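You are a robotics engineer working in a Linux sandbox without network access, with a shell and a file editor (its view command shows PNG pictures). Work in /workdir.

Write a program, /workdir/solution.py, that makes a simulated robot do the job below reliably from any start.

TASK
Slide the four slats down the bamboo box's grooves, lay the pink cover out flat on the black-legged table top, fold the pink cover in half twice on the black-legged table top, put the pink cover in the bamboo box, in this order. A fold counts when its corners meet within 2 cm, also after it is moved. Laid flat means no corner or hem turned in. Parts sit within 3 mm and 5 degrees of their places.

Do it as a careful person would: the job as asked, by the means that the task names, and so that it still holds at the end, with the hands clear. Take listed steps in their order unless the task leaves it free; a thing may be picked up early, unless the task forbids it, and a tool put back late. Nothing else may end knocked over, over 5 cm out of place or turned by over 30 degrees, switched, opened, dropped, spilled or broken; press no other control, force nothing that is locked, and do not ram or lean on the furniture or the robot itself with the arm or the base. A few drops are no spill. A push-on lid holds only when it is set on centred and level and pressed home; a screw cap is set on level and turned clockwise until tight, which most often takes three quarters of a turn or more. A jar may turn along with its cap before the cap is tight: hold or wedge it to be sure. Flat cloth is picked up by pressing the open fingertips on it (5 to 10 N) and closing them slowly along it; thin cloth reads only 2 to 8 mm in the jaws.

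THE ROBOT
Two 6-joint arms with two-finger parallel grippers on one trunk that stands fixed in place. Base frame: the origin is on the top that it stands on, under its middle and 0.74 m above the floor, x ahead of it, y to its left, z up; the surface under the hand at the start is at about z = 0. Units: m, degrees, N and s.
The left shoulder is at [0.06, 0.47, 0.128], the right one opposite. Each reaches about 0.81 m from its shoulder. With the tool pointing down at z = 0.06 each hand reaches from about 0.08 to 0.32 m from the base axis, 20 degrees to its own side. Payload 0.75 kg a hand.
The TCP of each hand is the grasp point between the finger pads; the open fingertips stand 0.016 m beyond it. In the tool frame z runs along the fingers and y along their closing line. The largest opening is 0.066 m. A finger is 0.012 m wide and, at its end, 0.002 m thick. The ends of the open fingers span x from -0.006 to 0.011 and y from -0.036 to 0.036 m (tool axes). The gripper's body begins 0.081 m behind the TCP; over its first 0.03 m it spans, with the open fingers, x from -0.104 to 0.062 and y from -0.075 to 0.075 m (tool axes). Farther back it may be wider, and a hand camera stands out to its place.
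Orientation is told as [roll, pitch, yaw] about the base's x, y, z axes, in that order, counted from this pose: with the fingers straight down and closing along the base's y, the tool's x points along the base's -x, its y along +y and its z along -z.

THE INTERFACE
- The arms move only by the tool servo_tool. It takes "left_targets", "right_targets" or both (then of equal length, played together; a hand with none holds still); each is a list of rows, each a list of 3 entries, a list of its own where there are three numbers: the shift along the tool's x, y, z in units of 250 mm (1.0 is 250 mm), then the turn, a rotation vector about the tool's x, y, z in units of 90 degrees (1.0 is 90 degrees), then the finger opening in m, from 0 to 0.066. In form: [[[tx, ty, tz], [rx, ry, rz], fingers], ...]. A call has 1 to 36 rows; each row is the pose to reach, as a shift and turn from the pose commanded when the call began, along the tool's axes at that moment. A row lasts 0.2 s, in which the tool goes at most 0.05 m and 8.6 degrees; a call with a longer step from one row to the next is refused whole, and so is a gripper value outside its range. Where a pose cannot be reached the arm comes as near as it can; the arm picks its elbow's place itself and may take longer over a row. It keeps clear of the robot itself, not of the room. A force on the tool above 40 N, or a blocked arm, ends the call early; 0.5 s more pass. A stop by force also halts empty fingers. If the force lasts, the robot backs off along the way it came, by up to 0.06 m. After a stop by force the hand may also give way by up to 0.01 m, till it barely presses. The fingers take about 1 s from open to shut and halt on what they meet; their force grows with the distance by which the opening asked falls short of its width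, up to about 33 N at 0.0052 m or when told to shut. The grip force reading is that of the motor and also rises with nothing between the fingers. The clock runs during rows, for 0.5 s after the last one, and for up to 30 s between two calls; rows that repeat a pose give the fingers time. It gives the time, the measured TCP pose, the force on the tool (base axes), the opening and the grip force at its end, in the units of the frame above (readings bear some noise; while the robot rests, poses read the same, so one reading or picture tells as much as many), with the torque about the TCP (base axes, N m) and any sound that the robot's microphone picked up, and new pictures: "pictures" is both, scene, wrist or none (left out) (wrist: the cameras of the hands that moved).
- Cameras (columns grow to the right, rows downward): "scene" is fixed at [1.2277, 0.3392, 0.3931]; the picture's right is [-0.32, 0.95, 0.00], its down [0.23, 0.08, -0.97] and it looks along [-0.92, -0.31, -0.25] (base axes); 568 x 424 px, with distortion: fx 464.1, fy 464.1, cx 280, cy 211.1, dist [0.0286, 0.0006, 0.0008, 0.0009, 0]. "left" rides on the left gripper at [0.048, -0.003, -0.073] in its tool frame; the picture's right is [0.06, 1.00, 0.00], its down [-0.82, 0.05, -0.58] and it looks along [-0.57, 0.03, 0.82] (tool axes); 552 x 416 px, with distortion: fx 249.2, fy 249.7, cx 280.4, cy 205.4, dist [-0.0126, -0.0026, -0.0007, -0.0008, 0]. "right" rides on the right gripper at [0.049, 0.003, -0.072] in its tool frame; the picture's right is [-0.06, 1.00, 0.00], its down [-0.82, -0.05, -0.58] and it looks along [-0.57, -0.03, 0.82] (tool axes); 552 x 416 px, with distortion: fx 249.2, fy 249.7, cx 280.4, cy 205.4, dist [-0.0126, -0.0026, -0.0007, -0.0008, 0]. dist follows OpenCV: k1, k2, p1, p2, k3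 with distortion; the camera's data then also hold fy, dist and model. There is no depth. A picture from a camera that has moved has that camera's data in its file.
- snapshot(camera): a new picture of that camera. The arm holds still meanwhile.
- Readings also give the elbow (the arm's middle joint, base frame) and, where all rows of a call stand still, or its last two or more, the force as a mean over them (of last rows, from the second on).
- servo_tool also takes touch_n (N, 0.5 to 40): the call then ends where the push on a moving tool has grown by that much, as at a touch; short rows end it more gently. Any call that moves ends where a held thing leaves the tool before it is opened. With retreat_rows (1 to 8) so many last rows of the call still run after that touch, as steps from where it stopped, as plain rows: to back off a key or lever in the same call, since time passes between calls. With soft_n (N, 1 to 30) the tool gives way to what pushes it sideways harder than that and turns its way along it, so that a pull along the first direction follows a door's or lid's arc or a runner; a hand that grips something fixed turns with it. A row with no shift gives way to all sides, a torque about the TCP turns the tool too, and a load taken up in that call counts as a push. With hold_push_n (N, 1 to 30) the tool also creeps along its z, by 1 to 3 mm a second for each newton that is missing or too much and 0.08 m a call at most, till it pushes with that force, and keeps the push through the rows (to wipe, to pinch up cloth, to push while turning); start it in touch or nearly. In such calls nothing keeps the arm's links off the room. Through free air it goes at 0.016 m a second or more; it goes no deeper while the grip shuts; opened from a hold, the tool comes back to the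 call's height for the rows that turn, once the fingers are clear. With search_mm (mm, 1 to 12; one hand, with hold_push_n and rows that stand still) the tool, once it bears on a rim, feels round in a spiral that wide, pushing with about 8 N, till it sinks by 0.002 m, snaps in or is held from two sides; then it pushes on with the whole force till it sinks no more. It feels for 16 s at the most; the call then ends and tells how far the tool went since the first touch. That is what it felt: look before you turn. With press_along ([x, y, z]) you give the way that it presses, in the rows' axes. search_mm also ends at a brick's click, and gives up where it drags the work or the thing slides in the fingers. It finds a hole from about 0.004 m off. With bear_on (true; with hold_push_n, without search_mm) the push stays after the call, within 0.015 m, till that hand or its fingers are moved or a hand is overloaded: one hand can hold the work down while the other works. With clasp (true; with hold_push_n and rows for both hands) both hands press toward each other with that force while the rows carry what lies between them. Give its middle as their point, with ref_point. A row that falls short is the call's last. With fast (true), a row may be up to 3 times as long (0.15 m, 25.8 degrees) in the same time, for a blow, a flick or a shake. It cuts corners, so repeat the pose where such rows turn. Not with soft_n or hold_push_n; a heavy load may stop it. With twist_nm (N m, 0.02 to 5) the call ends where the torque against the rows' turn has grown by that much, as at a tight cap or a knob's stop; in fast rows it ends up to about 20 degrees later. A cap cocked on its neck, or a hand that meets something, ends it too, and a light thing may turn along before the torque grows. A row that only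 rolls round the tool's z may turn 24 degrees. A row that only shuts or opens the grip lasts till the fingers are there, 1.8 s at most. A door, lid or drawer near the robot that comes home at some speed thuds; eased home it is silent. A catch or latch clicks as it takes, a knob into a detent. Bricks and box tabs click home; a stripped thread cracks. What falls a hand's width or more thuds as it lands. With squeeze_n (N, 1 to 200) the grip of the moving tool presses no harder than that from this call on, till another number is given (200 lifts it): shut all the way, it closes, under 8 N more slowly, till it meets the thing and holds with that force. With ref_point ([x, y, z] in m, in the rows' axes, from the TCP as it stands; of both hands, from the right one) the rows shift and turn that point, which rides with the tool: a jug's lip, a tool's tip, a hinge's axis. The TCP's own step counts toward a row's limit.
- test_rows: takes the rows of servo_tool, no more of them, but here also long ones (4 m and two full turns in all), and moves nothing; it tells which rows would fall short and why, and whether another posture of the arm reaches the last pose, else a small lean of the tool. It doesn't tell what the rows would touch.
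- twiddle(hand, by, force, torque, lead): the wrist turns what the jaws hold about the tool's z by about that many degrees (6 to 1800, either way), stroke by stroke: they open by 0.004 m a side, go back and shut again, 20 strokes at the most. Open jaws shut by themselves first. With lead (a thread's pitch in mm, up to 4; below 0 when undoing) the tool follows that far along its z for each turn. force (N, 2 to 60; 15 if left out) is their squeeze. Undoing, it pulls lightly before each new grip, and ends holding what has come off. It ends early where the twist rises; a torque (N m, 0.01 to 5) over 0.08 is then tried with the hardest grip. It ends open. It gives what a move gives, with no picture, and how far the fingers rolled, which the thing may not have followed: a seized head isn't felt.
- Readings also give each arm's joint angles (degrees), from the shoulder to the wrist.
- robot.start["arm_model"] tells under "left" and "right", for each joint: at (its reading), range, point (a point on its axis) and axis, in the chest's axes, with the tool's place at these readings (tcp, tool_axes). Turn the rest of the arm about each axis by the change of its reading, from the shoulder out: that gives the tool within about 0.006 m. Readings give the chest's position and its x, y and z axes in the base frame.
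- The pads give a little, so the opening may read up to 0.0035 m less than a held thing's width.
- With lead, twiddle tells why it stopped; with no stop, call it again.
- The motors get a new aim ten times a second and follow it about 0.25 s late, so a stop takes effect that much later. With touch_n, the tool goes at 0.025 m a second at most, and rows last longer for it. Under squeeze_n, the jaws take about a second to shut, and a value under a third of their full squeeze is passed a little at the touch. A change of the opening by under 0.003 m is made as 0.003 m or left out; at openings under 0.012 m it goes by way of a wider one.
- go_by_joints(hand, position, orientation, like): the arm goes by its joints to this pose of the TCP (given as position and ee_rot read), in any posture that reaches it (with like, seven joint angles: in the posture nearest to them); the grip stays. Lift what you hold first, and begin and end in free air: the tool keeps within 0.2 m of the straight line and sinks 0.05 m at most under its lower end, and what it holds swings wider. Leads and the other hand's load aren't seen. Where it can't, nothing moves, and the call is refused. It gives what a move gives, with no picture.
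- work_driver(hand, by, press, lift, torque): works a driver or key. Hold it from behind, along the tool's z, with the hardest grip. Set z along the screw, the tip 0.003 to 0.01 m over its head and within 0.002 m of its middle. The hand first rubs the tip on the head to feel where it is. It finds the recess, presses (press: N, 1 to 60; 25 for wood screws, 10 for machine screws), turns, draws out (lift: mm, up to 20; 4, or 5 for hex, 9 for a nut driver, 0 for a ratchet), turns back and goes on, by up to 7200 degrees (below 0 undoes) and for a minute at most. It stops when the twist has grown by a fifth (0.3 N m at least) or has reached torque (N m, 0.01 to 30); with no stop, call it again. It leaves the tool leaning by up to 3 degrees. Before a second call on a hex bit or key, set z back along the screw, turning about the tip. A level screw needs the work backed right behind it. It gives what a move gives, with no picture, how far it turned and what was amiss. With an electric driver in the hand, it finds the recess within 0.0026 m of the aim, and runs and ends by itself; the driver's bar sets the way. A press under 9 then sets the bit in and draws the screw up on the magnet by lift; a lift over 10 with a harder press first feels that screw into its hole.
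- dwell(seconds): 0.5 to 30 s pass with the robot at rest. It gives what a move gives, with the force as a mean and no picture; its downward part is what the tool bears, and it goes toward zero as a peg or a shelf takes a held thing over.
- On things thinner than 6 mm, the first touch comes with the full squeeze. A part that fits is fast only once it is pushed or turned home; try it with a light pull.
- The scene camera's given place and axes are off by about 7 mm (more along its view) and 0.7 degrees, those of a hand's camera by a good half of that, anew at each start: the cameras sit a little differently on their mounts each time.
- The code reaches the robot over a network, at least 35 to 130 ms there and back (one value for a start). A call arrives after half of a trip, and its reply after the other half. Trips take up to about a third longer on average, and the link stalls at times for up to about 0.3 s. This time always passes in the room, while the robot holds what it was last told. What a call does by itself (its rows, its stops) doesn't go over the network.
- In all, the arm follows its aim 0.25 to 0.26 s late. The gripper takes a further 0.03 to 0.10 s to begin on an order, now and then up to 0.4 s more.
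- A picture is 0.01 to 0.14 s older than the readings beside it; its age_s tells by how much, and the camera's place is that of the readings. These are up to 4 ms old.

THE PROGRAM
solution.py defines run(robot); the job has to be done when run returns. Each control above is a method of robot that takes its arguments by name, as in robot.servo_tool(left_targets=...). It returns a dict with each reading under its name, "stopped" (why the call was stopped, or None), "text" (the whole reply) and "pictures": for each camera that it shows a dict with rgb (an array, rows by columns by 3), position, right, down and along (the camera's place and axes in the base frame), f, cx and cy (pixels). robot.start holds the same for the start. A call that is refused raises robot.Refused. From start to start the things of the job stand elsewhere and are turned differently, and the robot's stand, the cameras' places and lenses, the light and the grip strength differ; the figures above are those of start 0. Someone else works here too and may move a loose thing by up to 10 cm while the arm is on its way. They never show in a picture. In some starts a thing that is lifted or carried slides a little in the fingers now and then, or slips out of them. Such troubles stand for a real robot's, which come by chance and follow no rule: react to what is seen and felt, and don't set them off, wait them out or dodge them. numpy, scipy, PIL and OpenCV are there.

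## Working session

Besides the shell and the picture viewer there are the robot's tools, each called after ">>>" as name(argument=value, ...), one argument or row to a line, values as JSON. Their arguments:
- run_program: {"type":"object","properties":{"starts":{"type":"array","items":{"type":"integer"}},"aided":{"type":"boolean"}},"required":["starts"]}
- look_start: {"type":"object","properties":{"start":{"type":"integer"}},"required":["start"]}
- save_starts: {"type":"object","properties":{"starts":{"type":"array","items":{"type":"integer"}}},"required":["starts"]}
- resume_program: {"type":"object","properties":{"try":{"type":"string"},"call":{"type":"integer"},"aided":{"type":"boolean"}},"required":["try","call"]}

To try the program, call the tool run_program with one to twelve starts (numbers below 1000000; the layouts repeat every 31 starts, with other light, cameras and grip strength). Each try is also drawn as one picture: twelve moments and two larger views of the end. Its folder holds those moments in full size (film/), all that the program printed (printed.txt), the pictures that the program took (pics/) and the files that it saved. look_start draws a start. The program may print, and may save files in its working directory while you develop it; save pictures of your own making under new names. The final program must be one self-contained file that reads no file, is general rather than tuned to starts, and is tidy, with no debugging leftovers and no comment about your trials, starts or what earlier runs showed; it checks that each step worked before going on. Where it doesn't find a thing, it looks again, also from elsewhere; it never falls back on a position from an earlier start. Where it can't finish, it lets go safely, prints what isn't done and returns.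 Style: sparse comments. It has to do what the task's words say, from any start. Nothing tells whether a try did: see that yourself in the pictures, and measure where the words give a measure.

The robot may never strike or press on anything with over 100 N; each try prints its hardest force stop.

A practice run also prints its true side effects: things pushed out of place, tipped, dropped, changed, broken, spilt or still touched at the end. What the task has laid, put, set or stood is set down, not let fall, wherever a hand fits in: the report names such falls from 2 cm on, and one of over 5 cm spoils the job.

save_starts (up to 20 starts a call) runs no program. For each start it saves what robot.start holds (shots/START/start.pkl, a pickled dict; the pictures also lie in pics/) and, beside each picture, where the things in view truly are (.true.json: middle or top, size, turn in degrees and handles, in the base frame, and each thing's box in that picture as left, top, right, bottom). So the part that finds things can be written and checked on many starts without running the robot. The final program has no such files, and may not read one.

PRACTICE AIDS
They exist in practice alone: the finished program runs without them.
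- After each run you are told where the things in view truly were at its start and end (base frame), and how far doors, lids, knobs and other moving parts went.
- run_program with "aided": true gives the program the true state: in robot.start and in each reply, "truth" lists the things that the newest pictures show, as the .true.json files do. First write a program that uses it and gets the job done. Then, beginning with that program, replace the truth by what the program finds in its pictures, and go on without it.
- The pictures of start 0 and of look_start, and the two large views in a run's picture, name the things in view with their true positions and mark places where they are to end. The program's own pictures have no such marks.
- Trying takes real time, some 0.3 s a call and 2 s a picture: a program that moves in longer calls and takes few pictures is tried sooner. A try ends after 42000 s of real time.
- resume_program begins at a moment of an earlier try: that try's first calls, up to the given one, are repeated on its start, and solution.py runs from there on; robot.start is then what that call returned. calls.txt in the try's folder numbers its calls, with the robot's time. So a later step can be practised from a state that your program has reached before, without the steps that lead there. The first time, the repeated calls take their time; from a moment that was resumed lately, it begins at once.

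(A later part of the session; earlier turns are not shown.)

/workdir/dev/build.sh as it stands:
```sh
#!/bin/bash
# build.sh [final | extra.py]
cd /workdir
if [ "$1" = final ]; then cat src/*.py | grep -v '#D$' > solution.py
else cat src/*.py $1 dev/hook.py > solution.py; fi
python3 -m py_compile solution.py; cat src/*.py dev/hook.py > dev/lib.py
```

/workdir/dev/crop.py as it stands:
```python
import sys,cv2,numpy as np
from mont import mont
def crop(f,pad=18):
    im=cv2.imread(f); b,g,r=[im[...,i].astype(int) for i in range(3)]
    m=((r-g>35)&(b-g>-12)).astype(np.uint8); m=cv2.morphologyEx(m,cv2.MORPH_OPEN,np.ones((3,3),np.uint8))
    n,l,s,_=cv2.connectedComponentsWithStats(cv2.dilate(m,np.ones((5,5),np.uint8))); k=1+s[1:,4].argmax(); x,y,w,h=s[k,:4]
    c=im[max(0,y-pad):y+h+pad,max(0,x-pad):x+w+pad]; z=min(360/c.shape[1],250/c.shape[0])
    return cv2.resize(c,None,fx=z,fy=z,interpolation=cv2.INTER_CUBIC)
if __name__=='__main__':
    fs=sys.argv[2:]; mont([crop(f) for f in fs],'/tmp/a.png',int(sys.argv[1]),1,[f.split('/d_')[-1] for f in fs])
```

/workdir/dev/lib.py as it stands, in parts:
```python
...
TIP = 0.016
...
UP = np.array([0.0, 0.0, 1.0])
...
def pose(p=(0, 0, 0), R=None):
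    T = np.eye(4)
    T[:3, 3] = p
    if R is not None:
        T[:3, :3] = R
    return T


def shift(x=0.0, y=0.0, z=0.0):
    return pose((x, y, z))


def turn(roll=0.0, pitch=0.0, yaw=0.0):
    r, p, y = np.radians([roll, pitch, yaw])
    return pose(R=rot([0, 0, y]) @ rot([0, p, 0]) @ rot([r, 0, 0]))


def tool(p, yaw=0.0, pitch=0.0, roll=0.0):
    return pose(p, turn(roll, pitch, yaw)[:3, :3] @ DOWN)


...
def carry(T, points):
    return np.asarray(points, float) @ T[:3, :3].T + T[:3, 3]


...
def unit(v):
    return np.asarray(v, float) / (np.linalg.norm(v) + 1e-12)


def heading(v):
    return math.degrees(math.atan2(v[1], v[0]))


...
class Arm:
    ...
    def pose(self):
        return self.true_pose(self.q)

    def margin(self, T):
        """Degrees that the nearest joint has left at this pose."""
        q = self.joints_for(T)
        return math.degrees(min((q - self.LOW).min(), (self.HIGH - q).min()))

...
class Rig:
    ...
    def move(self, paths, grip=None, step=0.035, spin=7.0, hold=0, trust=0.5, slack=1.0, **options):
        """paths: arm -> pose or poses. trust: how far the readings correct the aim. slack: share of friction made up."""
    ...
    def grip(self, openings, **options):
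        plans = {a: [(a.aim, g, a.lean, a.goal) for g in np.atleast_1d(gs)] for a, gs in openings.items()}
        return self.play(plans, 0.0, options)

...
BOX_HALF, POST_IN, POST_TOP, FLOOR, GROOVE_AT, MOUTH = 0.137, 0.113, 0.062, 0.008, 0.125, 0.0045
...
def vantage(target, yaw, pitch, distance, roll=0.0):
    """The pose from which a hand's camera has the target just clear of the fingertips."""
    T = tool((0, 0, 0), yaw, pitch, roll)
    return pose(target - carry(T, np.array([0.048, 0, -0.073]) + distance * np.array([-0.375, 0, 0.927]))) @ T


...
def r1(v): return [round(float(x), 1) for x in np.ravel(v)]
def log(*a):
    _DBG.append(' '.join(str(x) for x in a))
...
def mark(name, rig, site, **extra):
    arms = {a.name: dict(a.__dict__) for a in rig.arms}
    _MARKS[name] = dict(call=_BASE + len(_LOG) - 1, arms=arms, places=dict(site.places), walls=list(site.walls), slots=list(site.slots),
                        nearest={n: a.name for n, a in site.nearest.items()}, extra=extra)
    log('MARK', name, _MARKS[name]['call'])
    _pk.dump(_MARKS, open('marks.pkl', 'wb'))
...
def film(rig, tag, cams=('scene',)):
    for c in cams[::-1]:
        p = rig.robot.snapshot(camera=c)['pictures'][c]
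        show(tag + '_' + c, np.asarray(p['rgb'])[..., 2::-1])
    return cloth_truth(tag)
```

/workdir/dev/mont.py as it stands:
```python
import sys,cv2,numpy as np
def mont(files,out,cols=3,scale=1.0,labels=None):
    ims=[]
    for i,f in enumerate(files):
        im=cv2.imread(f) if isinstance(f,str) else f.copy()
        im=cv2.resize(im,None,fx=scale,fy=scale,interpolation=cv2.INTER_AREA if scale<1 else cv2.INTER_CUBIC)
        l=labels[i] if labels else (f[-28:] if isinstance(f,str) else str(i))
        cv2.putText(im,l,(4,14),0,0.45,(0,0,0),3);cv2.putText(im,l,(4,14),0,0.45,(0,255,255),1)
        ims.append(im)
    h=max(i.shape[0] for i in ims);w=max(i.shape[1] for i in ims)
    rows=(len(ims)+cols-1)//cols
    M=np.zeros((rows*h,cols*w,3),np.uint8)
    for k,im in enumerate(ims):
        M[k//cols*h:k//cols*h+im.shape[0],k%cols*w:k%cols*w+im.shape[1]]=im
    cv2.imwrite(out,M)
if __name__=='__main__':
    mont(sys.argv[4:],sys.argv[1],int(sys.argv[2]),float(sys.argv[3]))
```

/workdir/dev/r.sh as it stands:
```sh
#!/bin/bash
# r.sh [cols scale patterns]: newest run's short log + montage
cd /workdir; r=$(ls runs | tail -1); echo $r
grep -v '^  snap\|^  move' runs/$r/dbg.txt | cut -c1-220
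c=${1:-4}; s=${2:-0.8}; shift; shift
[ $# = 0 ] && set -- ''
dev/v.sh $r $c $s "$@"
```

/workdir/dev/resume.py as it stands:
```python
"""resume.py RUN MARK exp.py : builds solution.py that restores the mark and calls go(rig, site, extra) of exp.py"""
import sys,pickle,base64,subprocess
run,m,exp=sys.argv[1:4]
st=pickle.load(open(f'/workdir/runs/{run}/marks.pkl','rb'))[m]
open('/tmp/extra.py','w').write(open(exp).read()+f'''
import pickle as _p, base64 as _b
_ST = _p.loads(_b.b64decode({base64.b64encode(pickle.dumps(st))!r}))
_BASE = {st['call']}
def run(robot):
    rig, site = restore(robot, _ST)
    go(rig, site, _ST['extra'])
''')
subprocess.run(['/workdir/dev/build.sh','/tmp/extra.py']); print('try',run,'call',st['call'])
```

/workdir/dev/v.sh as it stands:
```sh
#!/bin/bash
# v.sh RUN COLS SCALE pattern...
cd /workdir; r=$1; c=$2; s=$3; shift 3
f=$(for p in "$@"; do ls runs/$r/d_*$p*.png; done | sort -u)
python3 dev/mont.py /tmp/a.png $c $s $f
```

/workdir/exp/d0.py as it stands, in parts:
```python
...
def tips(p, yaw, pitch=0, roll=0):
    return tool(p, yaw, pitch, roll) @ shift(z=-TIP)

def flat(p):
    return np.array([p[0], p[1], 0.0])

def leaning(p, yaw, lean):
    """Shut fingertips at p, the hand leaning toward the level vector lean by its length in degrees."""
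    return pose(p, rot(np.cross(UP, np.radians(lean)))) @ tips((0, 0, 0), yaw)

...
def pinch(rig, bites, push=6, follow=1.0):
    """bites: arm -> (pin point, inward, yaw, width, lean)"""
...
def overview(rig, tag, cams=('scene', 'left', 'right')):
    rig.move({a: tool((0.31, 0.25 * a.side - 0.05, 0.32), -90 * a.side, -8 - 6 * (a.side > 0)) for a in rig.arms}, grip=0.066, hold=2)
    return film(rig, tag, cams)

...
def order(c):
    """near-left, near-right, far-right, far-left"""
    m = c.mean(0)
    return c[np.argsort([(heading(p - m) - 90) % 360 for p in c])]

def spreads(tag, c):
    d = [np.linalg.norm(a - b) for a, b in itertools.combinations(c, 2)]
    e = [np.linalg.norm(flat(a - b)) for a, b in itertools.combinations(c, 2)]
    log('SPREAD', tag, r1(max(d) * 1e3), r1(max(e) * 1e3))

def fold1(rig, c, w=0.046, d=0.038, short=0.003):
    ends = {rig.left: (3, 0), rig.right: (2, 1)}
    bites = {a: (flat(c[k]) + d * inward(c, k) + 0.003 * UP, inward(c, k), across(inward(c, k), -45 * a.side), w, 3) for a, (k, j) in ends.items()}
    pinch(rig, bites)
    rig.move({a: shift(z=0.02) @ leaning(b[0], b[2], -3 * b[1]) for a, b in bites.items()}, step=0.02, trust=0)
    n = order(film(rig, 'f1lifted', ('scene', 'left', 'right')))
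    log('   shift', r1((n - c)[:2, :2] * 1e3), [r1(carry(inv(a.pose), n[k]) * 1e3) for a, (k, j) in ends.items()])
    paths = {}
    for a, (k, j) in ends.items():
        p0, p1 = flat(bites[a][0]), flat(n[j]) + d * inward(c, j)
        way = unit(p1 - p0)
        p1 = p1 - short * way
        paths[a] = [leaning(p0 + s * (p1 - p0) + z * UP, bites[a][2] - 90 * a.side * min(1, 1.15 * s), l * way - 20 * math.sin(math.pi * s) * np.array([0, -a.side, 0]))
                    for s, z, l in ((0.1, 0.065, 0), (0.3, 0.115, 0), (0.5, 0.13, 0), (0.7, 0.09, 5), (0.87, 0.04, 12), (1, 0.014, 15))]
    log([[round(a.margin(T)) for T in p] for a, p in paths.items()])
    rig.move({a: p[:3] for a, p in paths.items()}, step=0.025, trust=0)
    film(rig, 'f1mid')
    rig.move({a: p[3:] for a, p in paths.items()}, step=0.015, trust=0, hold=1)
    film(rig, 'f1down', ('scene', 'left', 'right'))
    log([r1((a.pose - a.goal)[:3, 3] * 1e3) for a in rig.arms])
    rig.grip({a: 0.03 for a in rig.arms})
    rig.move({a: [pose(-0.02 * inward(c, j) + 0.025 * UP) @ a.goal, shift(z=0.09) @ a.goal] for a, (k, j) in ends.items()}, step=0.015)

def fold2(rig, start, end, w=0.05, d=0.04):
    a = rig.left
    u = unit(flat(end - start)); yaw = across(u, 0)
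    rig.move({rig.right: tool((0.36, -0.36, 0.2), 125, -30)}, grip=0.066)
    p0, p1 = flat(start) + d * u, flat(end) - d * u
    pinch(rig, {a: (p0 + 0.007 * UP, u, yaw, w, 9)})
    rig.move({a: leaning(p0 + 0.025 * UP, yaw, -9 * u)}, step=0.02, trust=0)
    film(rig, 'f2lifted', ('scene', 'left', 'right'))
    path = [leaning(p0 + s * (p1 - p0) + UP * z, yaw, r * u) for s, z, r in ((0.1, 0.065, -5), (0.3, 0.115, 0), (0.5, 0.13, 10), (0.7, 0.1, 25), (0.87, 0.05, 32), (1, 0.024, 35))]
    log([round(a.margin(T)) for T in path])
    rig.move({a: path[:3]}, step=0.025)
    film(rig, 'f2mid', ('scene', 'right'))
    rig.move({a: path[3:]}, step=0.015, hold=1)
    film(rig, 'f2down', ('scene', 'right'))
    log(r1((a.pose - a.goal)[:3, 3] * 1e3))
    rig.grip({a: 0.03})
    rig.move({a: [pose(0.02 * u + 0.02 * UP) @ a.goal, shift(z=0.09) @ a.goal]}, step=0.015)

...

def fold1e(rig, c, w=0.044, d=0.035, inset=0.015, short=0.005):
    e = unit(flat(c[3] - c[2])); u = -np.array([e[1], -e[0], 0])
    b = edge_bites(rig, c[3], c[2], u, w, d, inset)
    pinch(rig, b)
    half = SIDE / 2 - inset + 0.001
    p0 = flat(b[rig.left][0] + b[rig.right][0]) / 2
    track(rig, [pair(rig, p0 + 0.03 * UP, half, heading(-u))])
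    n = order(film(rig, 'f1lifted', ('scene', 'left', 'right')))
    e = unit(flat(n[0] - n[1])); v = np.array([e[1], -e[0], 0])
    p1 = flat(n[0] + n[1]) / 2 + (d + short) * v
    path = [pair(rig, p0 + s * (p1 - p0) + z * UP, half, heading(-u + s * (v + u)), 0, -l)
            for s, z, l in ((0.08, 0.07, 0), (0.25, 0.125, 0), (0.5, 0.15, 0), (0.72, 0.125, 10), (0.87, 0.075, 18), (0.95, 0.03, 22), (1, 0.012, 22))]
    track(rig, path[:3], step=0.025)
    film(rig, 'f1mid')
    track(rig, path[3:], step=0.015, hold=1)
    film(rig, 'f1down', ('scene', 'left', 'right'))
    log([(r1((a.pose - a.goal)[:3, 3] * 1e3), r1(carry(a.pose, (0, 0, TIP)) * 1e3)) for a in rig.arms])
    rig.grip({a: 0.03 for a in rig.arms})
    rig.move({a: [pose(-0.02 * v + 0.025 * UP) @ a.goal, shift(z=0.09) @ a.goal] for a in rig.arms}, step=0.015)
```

```bash
cd /workdir && cat > dev/c.sh <<'EOF'
#!/bin/bash
# c.sh COLS patterns: newest run's short log + cloth crops
cd /workdir; r=${RUN:-$(ls runs | tail -1)}; echo $r
grep -v '^  snap\|^  move' runs/$r/dbg.txt | cut -c1-200
c=$1; shift
python3 dev/crop.py $c $(for p in "$@"; do ls runs/$r/d_*$p*.png; done | sort -u)
EOF
chmod +x dev/c.sh; sed -i 's/min(420\/c.shape\[1\],330\/c.shape\[0\])/min(360\/c.shape[1],250\/c.shape[0])/' dev/crop.py; dev/c.sh 4 hang laying laid flat_scene flat_left f1mid fold1_scene fold1_left
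```

```text
025_start2
TRUE start [[138, 159, 4], [129, -219, 3], [504, -212, 4], [482, 91, 3]] 0.97 0.023 {}
PINCH [('left', 0.0026, [-5.8, -0.6, 0.3]), ('right', 0.0026, [-3.8, -0.3, 1.3])]
margins [[50, 41, 39], [39, 37, 33]]
TRUE hang [[79, 152, 369], [79, -217, 377], [116, -198, 13], [99, 160, 24]] 0.12 0.383 {}
margins [[40, 46], [35, 41]]
TRUE laying [[216, 152, 270], [218, -219, 273], [76, -201, 5], [102, 172, 7]] 0.41 0.278 {}
margins [[45, 26, -9], [45, 34, 16]]
  STOP ['left hand out of reach, approached as far as the arm can: row 21 (row 21: joint 2 at its end (1 is at the shoulder); short by 0.003 m and 0.0 degrees)']
TRUE laid [[489, 148, 20], [490, -216, 19], [127, -217, 5], [134, 160, 6]] 0.97 0.022 {}
[([0.0, 0.0, 0.0], [-3.5, 1.9, 1.7]), ([0.0, 0.0, 0.0], [-7.6, -2.2, 2.8])]
TRUE flat [[502, 152, 6], [501, -217, 5], [127, -217, 5], [134, 160, 7]] 0.99 0.011 {}
MARK flat 292
PINCH [('left', 0.0052, [4.8, 2.4, -0.0]), ('right', 0.0089, [4.0, -0.3, 0.5])]
margins [[29], [37]]
TRUE f1lifted [[458, 154, 21], [456, -214, 40], [130, -218, 5], [134, 159, 6]] 0.93 0.043 {}
margins [[35, 39, 39], [43, 42, 41]]
TRUE f1mid [[313, 157, 144], [311, -212, 162], [130, -218, 5], [134, 159, 7]] 0.57 0.165 {}
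margins [[52, 51, 44, 42], [53, 40, 34, 32]]
TRUE f1down [[166, 159, 10], [156, -209, 26], [130, -216, 3], [129, 157, 5]] 0.5 0.035 {}
[([-3.1, 0.5, -5.0], [170.6, 144.8, 7.0]), ([-1.8, -0.2, -2.8], [168.1, -204.3, 9.1])]
TRUE fold1 [[129, 161, 21], [127, -211, 11], [118, -215, 4], [115, 156, 6]] 0.51 0.021 {}
MARK fold1 311
real time 175 cpu 1
```

View /tmp/a.png

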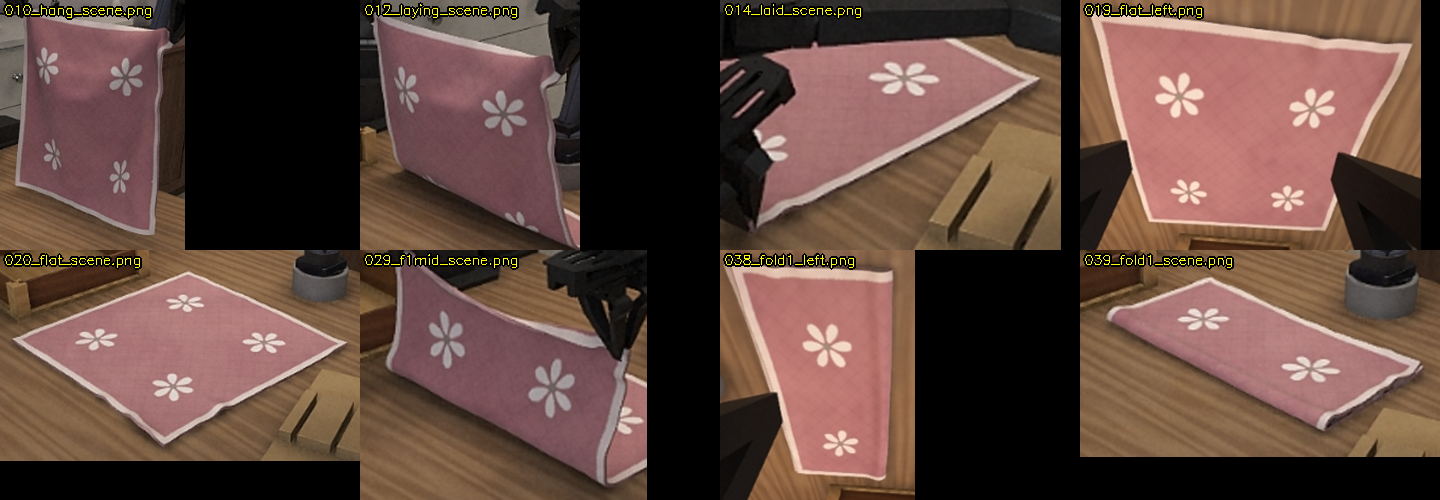

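```bash
cd /workdir && cat exp/d0.py > exp/d1.py; cat >> exp/d1.py <<'EOF'
def go(rig, site, extra):
    c = film(rig, 'start'); L = rig.left
    def side(tag):
        rig.move({L: vantage(flat(c[0]) + [0.03, 0, 0], -90, -35, 0.2)}, grip=0.066, hold=2)
        film(rig, tag, ('left',))
    side('a')
    p = flat(c[0]) + [0.008, -0.008, 0]
    rig.move({L: [tips(p + 0.1 * UP, -90), tips(p + 0.04 * UP, -90)]}, grip=0.0, hold=3)
    rig.move({L: tips(p + 0.0 * UP, -90)}, step=0.006, trust=0, hold=3)
    film(rig, 'pressed')
    rig.move({L: tips(p + 0.1 * UP, -90)}, step=0.02)
    side('b')
    p = flat(c[0]) + [0.06, -0.012, 0]
    rig.move({L: [tips(p + 0.1 * UP, -90), tips(p + 0.04 * UP, -90)]}, grip=0.0, hold=3)
    rig.move({L: tips(p + 0.002 * UP, -90)}, step=0.006, trust=0, hold=3)
    film(rig, 'pressed2')
    rig.move({L: tips(p + [-0.015, 0, 0.002], -90)}, step=0.003, trust=0, hold=1)
    film(rig, 'dragged'); log(r1(L.force), r1((carry(L.pose, (0, 0, TIP)) - p) * 1e3))
    rig.move({L: tips(p + [-0.015, 0, 0.1], -90)}, step=0.02)
    side('c')
EOF
python3 dev/resume.py 025_start2 fold1 exp/d1.py
```

```text
try 025_start2 call 311
```

>>> resume_program(
  try="025_start2",
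  call=311,
  aided=true,
)

```text
start 2: the program ran to its end; ended at 585 s after 17 calls; force stops 0; side effects: none; picture: runs/026_start2/film.png
truly, at the start (base frame, m): side slat middle [0.296, 0.347, 0.034], turned 19.0 degrees; side slat middle [0.313, 0.3, 0.034], turned 19.0 degrees; side slat middle [0.329, 0.252, 0.034], turned 19.0 degrees; side slat middle [0.345, 0.205, 0.034], turned 19.0 degrees; pink cover middle [0.355, -0.059, 0.021], its own corners [[0.281, 0.054, 0.04], [0.318, -0.106, 0.003], [0.369, -0.193, 0.003], [0.449, 0.079, 0.01]], 32% lying open; black-legged table top top [0.29, -0.05, 0.0], turned -90.0 degrees; bamboo box top [0.305, -0.4, 0.009], turned 0.0 degrees; slat insert middle [0.321, 0.276, 0.012], turned -71.0 degrees; bamboo box middle [0.305, -0.4, 0.031], turned -90.0 degrees; yellow t-shirt middle [0.594, -0.5, 0.035], its own corners (two of the hem, then the upper outer ends) [[0.513, -0.495, 0.002], [0.589, -0.477, 0.001], [0.61, -0.598, 0.001], [0.533, -0.427, 0.003]], the middle of its top edge [0.686, -0.552, 0.002], 17% lying open
truly, at the end (base frame, m): side slat middle [0.321, -0.279, 0.035], turned 178.0 degrees; side slat middle [0.441, -0.41, 0.035], turned -92.0 degrees; side slat middle [0.191, -0.398, 0.035], turned -92.0 degrees; side slat middle [0.31, -0.529, 0.035], turned 178.0 degrees; pink cover middle [0.208, -0.028, 0.006], its own corners [[0.112, 0.157, 0.016], [0.128, -0.212, 0.011], [0.12, -0.216, 0.004], [0.101, 0.151, 0.005]], 51% lying open; black-legged table top top [0.29, -0.05, 0.0], turned -90.0 degrees; bamboo box top [0.316, -0.404, 0.009], turned -2.0 degrees; slat insert middle [0.316, 0.317, 0.012], turned -71.0 degrees; bamboo box middle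 [0.316, -0.404, 0.031], turned -92.0 degrees; yellow t-shirt middle [0.594, -0.5, 0.035], its own corners (two of the hem, then the upper outer ends) [[0.513, -0.495, 0.002], [0.589, -0.477, 0.001], [0.61, -0.598, 0.001], [0.533, -0.427, 0.003]], the middle of its top edge [0.686, -0.552, 0.002], 17% lying open
```

```bash
cd /workdir && dev/r.sh 3 0.9 _left
```

```text
026_start2
TRUE start [[129, 161, 21], [127, -211, 11], [118, -215, 4], [115, 156, 6]] 0.51 0.021 {}
TRUE a [[129, 161, 21], [127, -211, 11], [118, -215, 4], [115, 156, 6]] 0.51 0.021 {}
TRUE pressed [[125, 159, 3], [127, -211, 11], [118, -215, 4], [116, 154, 1]] 0.51 0.016 {}
TRUE b [[125, 162, 16], [127, -211, 11], [118, -215, 4], [114, 157, 5]] 0.51 0.016 {}
TRUE pressed2 [[127, 162, 16], [127, -211, 11], [118, -215, 4], [115, 157, 6]] 0.51 0.016 {}
TRUE dragged [[114, 155, 16], [127, -212, 11], [119, -216, 4], [103, 149, 6]] 0.51 0.016 {}
[3.5, -5.2, 4.7] [-12.4, -2.6, 6.2]
TRUE c [[112, 157, 16], [128, -212, 11], [120, -216, 4], [101, 151, 5]] 0.51 0.016 {}
real time 33 cpu 0
```

View /tmp/a.png

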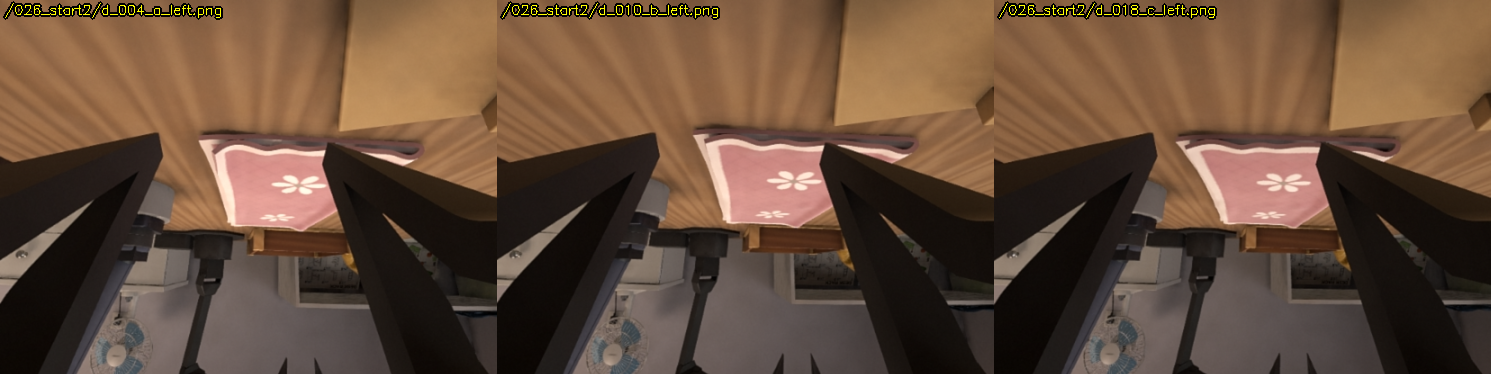

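```bash
cd /workdir && python3 - <<'EOF'
import re
s=open('exp/d0.py').read()
s=s.replace("(0.87, 0.075, 18), (0.95, 0.03, 22), (1, 0.012, 22))]","(0.87, 0.075, 15), (0.95, 0.035, 18), (1, 0.02, 18))]")
s=s.replace("""    rig.grip({a: 0.03 for a in rig.arms})
    rig.move({a: [pose(-0.02 * v + 0.025 * UP) @ a.goal, shift(z=0.09) @ a.goal] for a in rig.arms}, step=0.015)""","""    release(rig, {a: -v for a in rig.arms})""")
s=s.replace("""    rig.grip({a: 0.03})
    rig.move({a: [pose(0.02 * u + 0.02 * UP) @ a.goal, shift(z=0.09) @ a.goal]}, step=0.015)""","""    release(rig, {a: u})""")
s=s.replace("inset=0.015, short=0.005):","inset=0.015, short=0.0):")
s=s.replace("((0.1, 0.065, -5), (0.3, 0.115, 0), (0.5, 0.13, 10), (0.7, 0.1, 25), (0.87, 0.05, 32), (1, 0.024, 35))","((0.08, 0.07, -5), (0.25, 0.125, 0), (0.5, 0.15, 8), (0.72, 0.13, 18), (0.87, 0.085, 24), (0.95, 0.048, 26), (1, 0.032, 26))")
s+='''
def release(rig, ways, width=0.024):
    rig.grip({a: [0.013, width, width] for a in ways})
    rig.move({a: [pose(0.008 * u + 0.015 * UP) @ a.goal, pose(0.02 * u + 0.04 * UP) @ a.goal, shift(z=0.1) @ a.goal] for a, u in ways.items()}, step=0.012, trust=0)

def stow(rig, site, corner, u, v, k=0, w=0.058, d=0.045, inset=0.028, lean=16, swing=40):
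    """corner: where the four corners meet; u: inward across the pinched edge; v: along it"""
    a = rig.right
    rig.move({rig.left: tool((0.36, 0.05, 0.25), -100, -25)}, grip=0.066)
    box = site.places['box']
    S = pose(flat(corner), np.column_stack([u, np.cross(UP, u), UP]))
    pin = np.array([d, inset, 0]); yaw = 90
    pinch(rig, {a: (carry(S, pin) + 0.016 * UP, u, heading(u) + yaw, w, lean)})
    far = np.array([0.188, 0.188, 0]) - pin; length = np.linalg.norm(far)
    at = lambda S, s, z, sw, l=0: S @ leaning(pin + s * unit(far) + z * UP, yaw, np.array([-l, sw, 0]))
    arc = [(0, 0.035, 0, lean), (0.03, 0.09, 0.3 * swing, 5), (0.1, 0.17, 0.7 * swing, 0), (0.16, 0.225, swing, 0)]
    rig.move({a: at(S, *arc[0])}, step=0.015)
    film(rig, 'slifted', ('scene', 'left', 'right'))
    log([round(a.margin(at(S, *p))) for p in arc])
    rig.move({a: [at(S, *p) for p in arc[1:]] + [at(S, 0.16, 0.31, swing)]}, step=0.02)
    film(rig, 'shang', ('scene', 'left'))
    B = box @ turn(yaw=90 * k) @ shift(-0.094, -0.094, FLOOR)
    down = [(0.21, 0.3, swing), (0.21, 0.235, swing), (0.15, 0.19, 0.85 * swing), (0.08, 0.125, 0.5 * swing), (0.025, 0.06, 0.15 * swing, 4), (0, 0.025, 0, 6)]
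    log([round(a.margin(at(B, *p))) for p in down])
    rig.move({a: at(B, *down[0])}, step=0.025, hold=4)
    rig.move({a: at(B, *down[1])}, step=0.02, hold=3)
    film(rig, 'sin', ('scene', 'left'))
    rig.move({a: [at(B, *p) for p in down[2:4]]}, step=0.012)
    film(rig, 'smid', ('scene', 'left'))
    rig.move({a: [at(B, *p) for p in down[4:]]}, step=0.012, hold=1)
    film(rig, 'sdown', ('scene', 'left'))
    release(rig, {a: -0.3 * B[:3, 0]}, 0.028)
    rig.move({a: vantage(box[:3, 3] + [0.02, 0, 0], 0, 5, 0.33)}, grip=0.066, hold=2)
    spreads('end', film(rig, 'end', ('scene', 'right')))
'''
open('exp/d0.py','w').write(s)
EOF
cat exp/d0.py > exp/d1.py; cat >> exp/d1.py <<'EOF'
def go(rig, site, extra):
    c = order(film(rig, 'start'))
    fold1e(rig, c)
    t = overview(rig, 'fold1')
    mark('fold1', rig, site)
    l, r = t[t[:, 1] > 0].mean(0), t[t[:, 1] < 0].mean(0)
    e = unit(flat(l - r)); u = np.array([e[1], -e[0], 0])
    fold2(rig, l + 0.085 * u, r + 0.085 * u)
    spreads('fold2', overview(rig, 'fold2'))
    mark('fold2', rig, site)
EOF
python3 dev/resume.py 025_start2 flat exp/d1.py
```

```text
try 025_start2 call 292
```

>>> resume_program(
  try="025_start2",
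  call=292,
  aided=true,
)

```text
start 2: the program ran to its end; ended at 591 s after 46 calls; force stops 0; side effects: none; picture: runs/027_start2/film.png
truly, at the start (base frame, m): side slat middle [0.296, 0.347, 0.034], turned 19.0 degrees; side slat middle [0.313, 0.3, 0.034], turned 19.0 degrees; side slat middle [0.329, 0.252, 0.034], turned 19.0 degrees; side slat middle [0.345, 0.205, 0.034], turned 19.0 degrees; pink cover middle [0.355, -0.059, 0.021], its own corners [[0.281, 0.054, 0.04], [0.318, -0.106, 0.003], [0.369, -0.193, 0.003], [0.449, 0.079, 0.01]], 32% lying open; black-legged table top top [0.29, -0.05, 0.0], turned -90.0 degrees; bamboo box top [0.305, -0.4, 0.009], turned 0.0 degrees; slat insert middle [0.321, 0.276, 0.012], turned -71.0 degrees; bamboo box middle [0.305, -0.4, 0.031], turned -90.0 degrees; yellow t-shirt middle [0.594, -0.5, 0.035], its own corners (two of the hem, then the upper outer ends) [[0.513, -0.495, 0.002], [0.589, -0.477, 0.001], [0.61, -0.598, 0.001], [0.533, -0.427, 0.003]], the middle of its top edge [0.686, -0.552, 0.002], 17% lying open
truly, at the end (base frame, m): side slat middle [0.321, -0.279, 0.035], turned 178.0 degrees; side slat middle [0.441, -0.41, 0.035], turned -92.0 degrees; side slat middle [0.191, -0.398, 0.035], turned -92.0 degrees; side slat middle [0.31, -0.529, 0.035], turned 178.0 degrees; pink cover middle [0.207, -0.066, 0.013], its own corners [[0.1, -0.079, 0.041], [0.12, -0.209, 0.014], [0.127, -0.211, 0.004], [0.104, -0.037, 0.043]], 35% lying open; black-legged table top top [0.29, -0.05, 0.0], turned -90.0 degrees; bamboo box top [0.316, -0.404, 0.009], turned -2.0 degrees; bamboo box middle [0.316, -0.404, 0.031], turned -92.0 degrees; slat insert middle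 [0.316, 0.317, 0.012], turned -71.0 degrees
```

```bash
cd /workdir && dev/c.sh 4 fold1_scene fold1_left f2mid_scene f2down fold2
```

```text
027_start2
TRUE start [[502, 152, 6], [501, -217, 5], [127, -217, 5], [134, 160, 7]] 0.99 0.011 {}
PINCH [('left', 0.0056, [3.4, 2.0, -0.2]), ('right', 0.0052, [3.7, -0.6, 1.6])]
margins [[29], [37]]
TRUE f1lifted [[458, 152, 23], [456, -220, 23], [130, -218, 5], [134, 159, 6]] 0.91 0.044 {}
margins [[35, 39, 39], [43, 42, 41]]
TRUE f1mid [[312, 156, 144], [309, -217, 148], [130, -218, 5], [134, 159, 6]] 0.55 0.165 {}
margins [[52, 52, 45, 43], [53, 41, 35, 34]]
TRUE f1down [[159, 159, 20], [156, -216, 20], [127, -217, 5], [133, 159, 6]] 0.5 0.039 {}
[([-5.3, 1.7, -1.7], [163.2, 146.0, 18.2]), ([-3.7, 0.4, -2.1], [161.2, -203.6, 17.8])]
TRUE fold1 [[128, 160, 19], [120, -215, 14], [128, -217, 4], [133, 159, 4]] 0.51 0.019 {}
MARK fold1 315
PINCH [('left', 0.007, [0.1, 6.6, -2.2])]
TRUE f2lifted [[140, 158, 32], [120, -209, 14], [127, -211, 4], [151, 159, 10]] 0.48 0.049 {}
[54, 41, 7, -9, -9, -9, -9]
TRUE f2mid [[118, -50, 163], [120, -209, 15], [127, -211, 4], [155, 13, 131]] 0.3 0.171 {}
  STOP ['left hand out of reach, approached as far as the arm can: row 12 (row 12: joint 5 at its end (1 is at the shoulder); short by 0.011 m and 1.0 degrees)']
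TRUE f2down [[102, -75, 56], [120, -209, 14], [127, -211, 4], [110, -9, 35]] 0.33 0.073 {}
[0.0, 0.0, 0.0]
  STOP ['left hand out of reach, approached as far as the arm can: row 10 (row 10: joint 5 at its end (1 is at the shoulder); short by 0.01 m and 0.0 degrees)']
TRUE fold2 [[100, -79, 41], [120, -209, 14], [127, -211, 4], [104, -37, 43]] 0.35 0.048 {}
SPREAD fold2 [179.8] [175.5]
MARK fold2 338
real time 155 cpu 1
```

View /tmp/a.png

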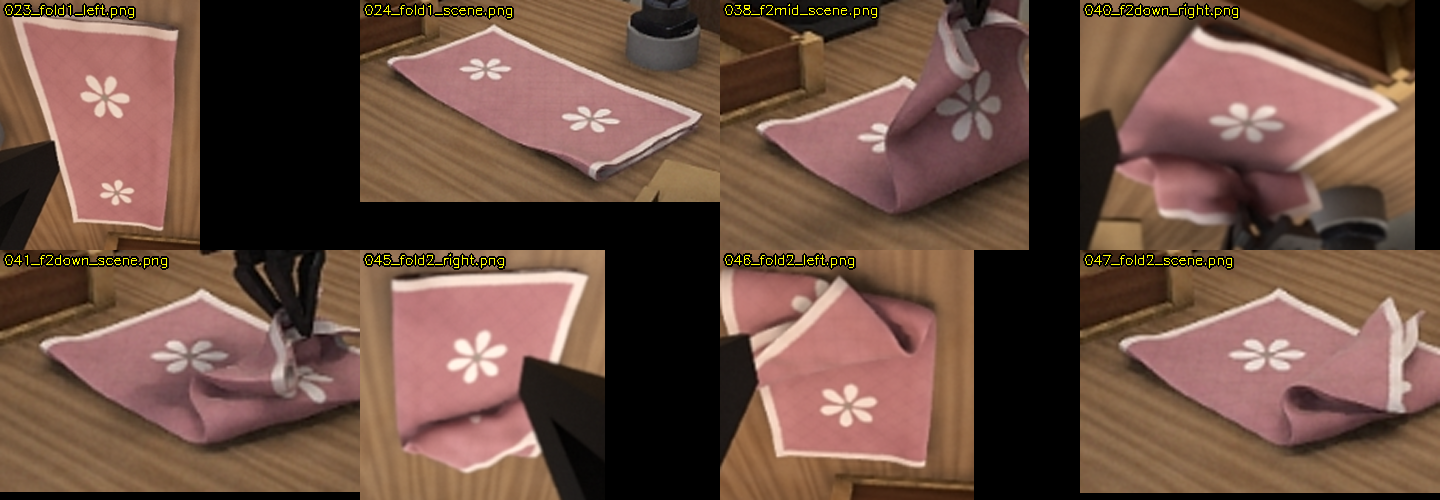

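```bash
cd /workdir && python3 - <<'EOF'
s=open('exp/d0.py').read()
s=s.replace("((0.08, 0.07, -5), (0.25, 0.125, 0), (0.5, 0.15, 8), (0.72, 0.13, 18), (0.87, 0.085, 24), (0.95, 0.048, 26), (1, 0.032, 26))","((0.08, 0.07, -5), (0.25, 0.125, 0), (0.5, 0.15, -8), (0.72, 0.13, -24), (0.87, 0.085, -31), (0.95, 0.05, -33), (1, 0.034, -33))")
s=s.replace("inset=0.015, short=0.0):","inset=0.015, short=0.004):")
open('exp/d0.py','w').write(s)
EOF
cat exp/d0.py > exp/d1.py; cat >> exp/d1.py <<'EOF'
def go(rig, site, extra):
    t = film(rig, 'start')
    l, r = t[t[:, 1] > 0].mean(0), t[t[:, 1] < 0].mean(0)
    e = unit(flat(l - r)); u = np.array([e[1], -e[0], 0])
    fold2(rig, l + 0.085 * u, r + 0.085 * u)
    spreads('fold2', overview(rig, 'fold2'))
    mark('fold2', rig, site)
EOF
python3 dev/resume.py 027_start2 fold1 exp/d1.py
```

```text
try 027_start2 call 315
```

>>> resume_program(
  try="027_start2",
  call=315,
  aided=true,
)

```text
start 2: the program ran to its end; ended at 596 s after 24 calls; force stops 0; side effects: none; picture: runs/028_start2/film.png
truly, at the start (base frame, m): side slat middle [0.296, 0.347, 0.034], turned 19.0 degrees; side slat middle [0.313, 0.3, 0.034], turned 19.0 degrees; side slat middle [0.329, 0.252, 0.034], turned 19.0 degrees; side slat middle [0.345, 0.205, 0.034], turned 19.0 degrees; pink cover middle [0.355, -0.059, 0.021], its own corners [[0.281, 0.054, 0.04], [0.318, -0.106, 0.003], [0.369, -0.193, 0.003], [0.449, 0.079, 0.01]], 32% lying open; black-legged table top top [0.29, -0.05, 0.0], turned -90.0 degrees; bamboo box top [0.305, -0.4, 0.009], turned 0.0 degrees; slat insert middle [0.321, 0.276, 0.012], turned -71.0 degrees; bamboo box middle [0.305, -0.4, 0.031], turned -90.0 degrees; yellow t-shirt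 middle [0.594, -0.5, 0.035], its own corners (two of the hem, then the upper outer ends) [[0.513, -0.495, 0.002], [0.589, -0.477, 0.001], [0.61, -0.598, 0.001], [0.533, -0.427, 0.003]], the middle of its top edge [0.686, -0.552, 0.002], 17% lying open
truly, at the end (base frame, m): side slat middle [0.321, -0.279, 0.035], turned 178.0 degrees; side slat middle [0.441, -0.41, 0.035], turned -92.0 degrees; side slat middle [0.191, -0.398, 0.035], turned -92.0 degrees; side slat middle [0.31, -0.529, 0.035], turned 178.0 degrees; pink cover middle [0.211, -0.134, 0.012], its own corners [[0.114, -0.234, 0.008], [0.119, -0.211, 0.008], [0.128, -0.212, 0.003], [0.12, -0.221, 0.02]], 28% lying open; black-legged table top top [0.29, -0.05, 0.0], turned -90.0 degrees; bamboo box top [0.316, -0.404, 0.009], turned -2.0 degrees; bamboo box middle [0.316, -0.404, 0.031], turned -92.0 degrees; slat insert middle [0.316, 0.317, 0.012], turned -71.0 degrees
```

```bash
cd /workdir && dev/c.sh 4 f2mid f2down fold2
```

```text
028_start2
TRUE start [[128, 160, 19], [120, -215, 14], [128, -217, 4], [133, 159, 4]] 0.51 0.019 {}
PINCH [('left', 0.0078, [-2.6, 4.8, -2.1])]
TRUE f2lifted [[137, 157, 34], [120, -210, 15], [128, -212, 4], [152, 159, 3]] 0.48 0.048 {}
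[54, 41, 39, 37, 31, 25, 20]
TRUE f2mid [[117, -25, 167], [120, -210, 15], [128, -212, 4], [167, 19, 120]] 0.3 0.17 {}
TRUE f2down [[116, -183, 60], [120, -211, 14], [127, -212, 4], [154, -131, 29]] 0.25 0.072 {}
[-0.5, -0.7, -4.6]
TRUE fold2 [[114, -234, 8], [119, -211, 8], [128, -212, 3], [120, -221, 20]] 0.28 0.033 {}
SPREAD fold2 [26.6] [26.1]
MARK fold2 339
real time 104 cpu 1
```

View /tmp/a.png

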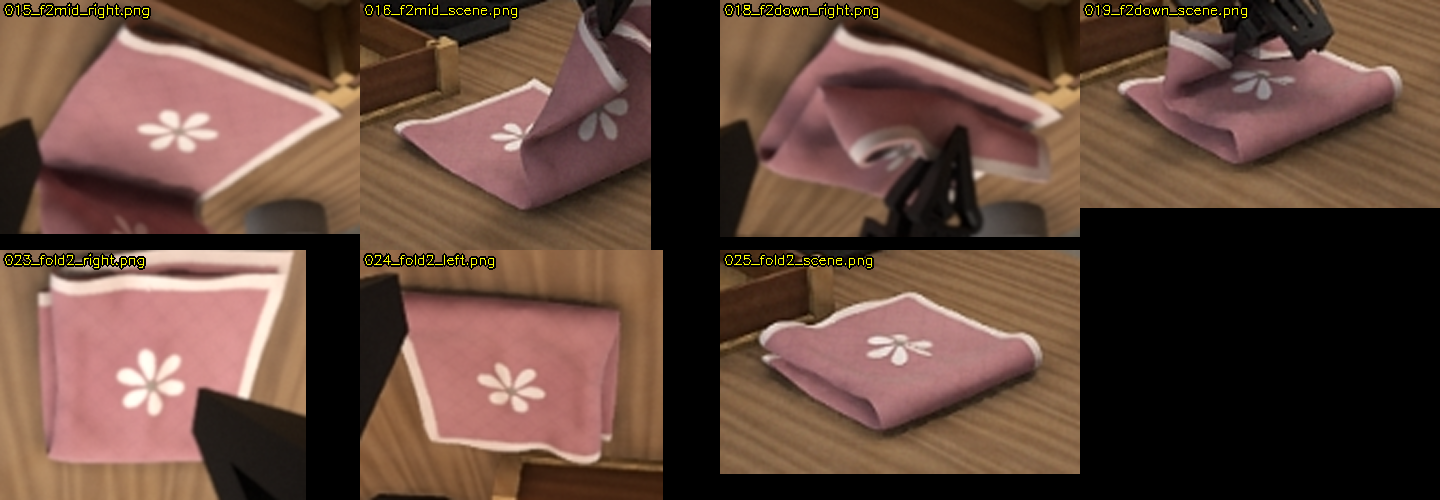

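```bash
cd /workdir && cat exp/d0.py > exp/d1.py; cat >> exp/d1.py <<'EOF'
def go(rig, site, extra):
    site.places['box'] = shift(0.316, -0.404) @ turn(yaw=-2)
    stow(rig, site, np.array([0.12, -0.214, 0]), np.array([1.0, 0, 0]), None)
EOF
python3 dev/resume.py 028_start2 fold2 exp/d1.py
```

```text
try 028_start2 call 339
```

>>> resume_program(
  try="028_start2",
  call=339,
  aided=true,
)

```text
start 2: the program ran to its end; ended at 631 s after 27 calls; force stops 0; side effects: none; picture: runs/029_start2/film.png
truly, at the start (base frame, m): side slat middle [0.296, 0.347, 0.034], turned 19.0 degrees; side slat middle [0.313, 0.3, 0.034], turned 19.0 degrees; side slat middle [0.329, 0.252, 0.034], turned 19.0 degrees; side slat middle [0.345, 0.205, 0.034], turned 19.0 degrees; pink cover middle [0.355, -0.059, 0.021], its own corners [[0.281, 0.054, 0.04], [0.318, -0.106, 0.003], [0.369, -0.193, 0.003], [0.449, 0.079, 0.01]], 32% lying open; black-legged table top top [0.29, -0.05, 0.0], turned -90.0 degrees; bamboo box top [0.305, -0.4, 0.009], turned 0.0 degrees; slat insert middle [0.321, 0.276, 0.012], turned -71.0 degrees; bamboo box middle [0.305, -0.4, 0.031], turned -90.0 degrees; yellow t-shirt middle [0.594, -0.5, 0.035], its own corners (two of the hem, then the upper outer ends) [[0.513, -0.495, 0.002], [0.589, -0.477, 0.001], [0.61, -0.598, 0.001], [0.533, -0.427, 0.003]], the middle of its top edge [0.686, -0.552, 0.002], 17% lying open
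truly, at the end (base frame, m): side slat middle [0.321, -0.28, 0.035], turned 178.0 degrees; side slat middle [0.441, -0.41, 0.035], turned -92.0 degrees; side slat middle [0.191, -0.398, 0.035], turned -92.0 degrees; side slat middle [0.31, -0.529, 0.035], turned 178.0 degrees; pink cover middle [0.309, -0.378, 0.031], its own corners [[0.225, -0.512, 0.013], [0.237, -0.495, 0.012], [0.281, -0.19, 0.015], [0.22, -0.489, 0.024]], 29% lying open; black-legged table top top [0.29, -0.05, 0.0], turned -90.0 degrees; bamboo box top [0.316, -0.404, 0.009], turned -2.0 degrees; bamboo box middle [0.316, -0.404, 0.031], turned -92.0 degrees; slat insert middle [0.316, 0.317, 0.012], turned -71.0 degrees; yellow t-shirt middle [0.594, -0.5, 0.035], its own corners (two of the hem, then the upper outer ends) [[0.513, -0.495, 0.002], [0.589, -0.477, 0.001], [0.61, -0.598, 0.001], [0.533, -0.427, 0.003]], the middle of its top edge [0.686, -0.552, 0.002], 17% lying open
```

```bash
cd /workdir && dev/c.sh 4 slifted_left shang sin_ smid sdown end
```

```text
029_start2
PINCH [('right', 0.0078, [-2.1, -2.6, -2.8])]
TRUE slifted [[144, -221, 64], [153, -208, 43], [156, -210, 33], [151, -209, 71]] 0.25 0.071 {}
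[39, 43, 5, -29]
  STOP ['right hand out of reach, approached as far as the arm can: row 12 (row 12: joint 5 at its end (1 is at the shoulder); short by 0.013 m and 2.0 degrees)']
TRUE shang [[233, -112, 226], [233, -110, 199], [123, -219, 7], [238, -98, 223]] 0.22 0.226 {}
[-10, 1, 17, 38, 28, 19]
  STOP ['right hand out of reach, approached as far as the arm can: row 3 (row 3: joint 5 at its end (1 is at the shoulder); short by 0.023 m and 1.0 degrees)']
TRUE sin [[392, -326, 292], [399, -329, 268], [239, -197, 12], [405, -313, 290]] 0.16 0.292 {}
TRUE smid [[301, -432, 176], [309, -427, 153], [271, -190, 6], [314, -419, 179]] 0.21 0.179 {}
TRUE sdown [[247, -502, 68], [253, -488, 48], [281, -190, 14], [255, -490, 75]] 0.27 0.09 {}
TRUE end [[225, -512, 13], [237, -495, 12], [281, -190, 15], [220, -489, 24]] 0.29 0.09 {}
SPREAD end [326.8] [326.8]
real time 150 cpu 1
```

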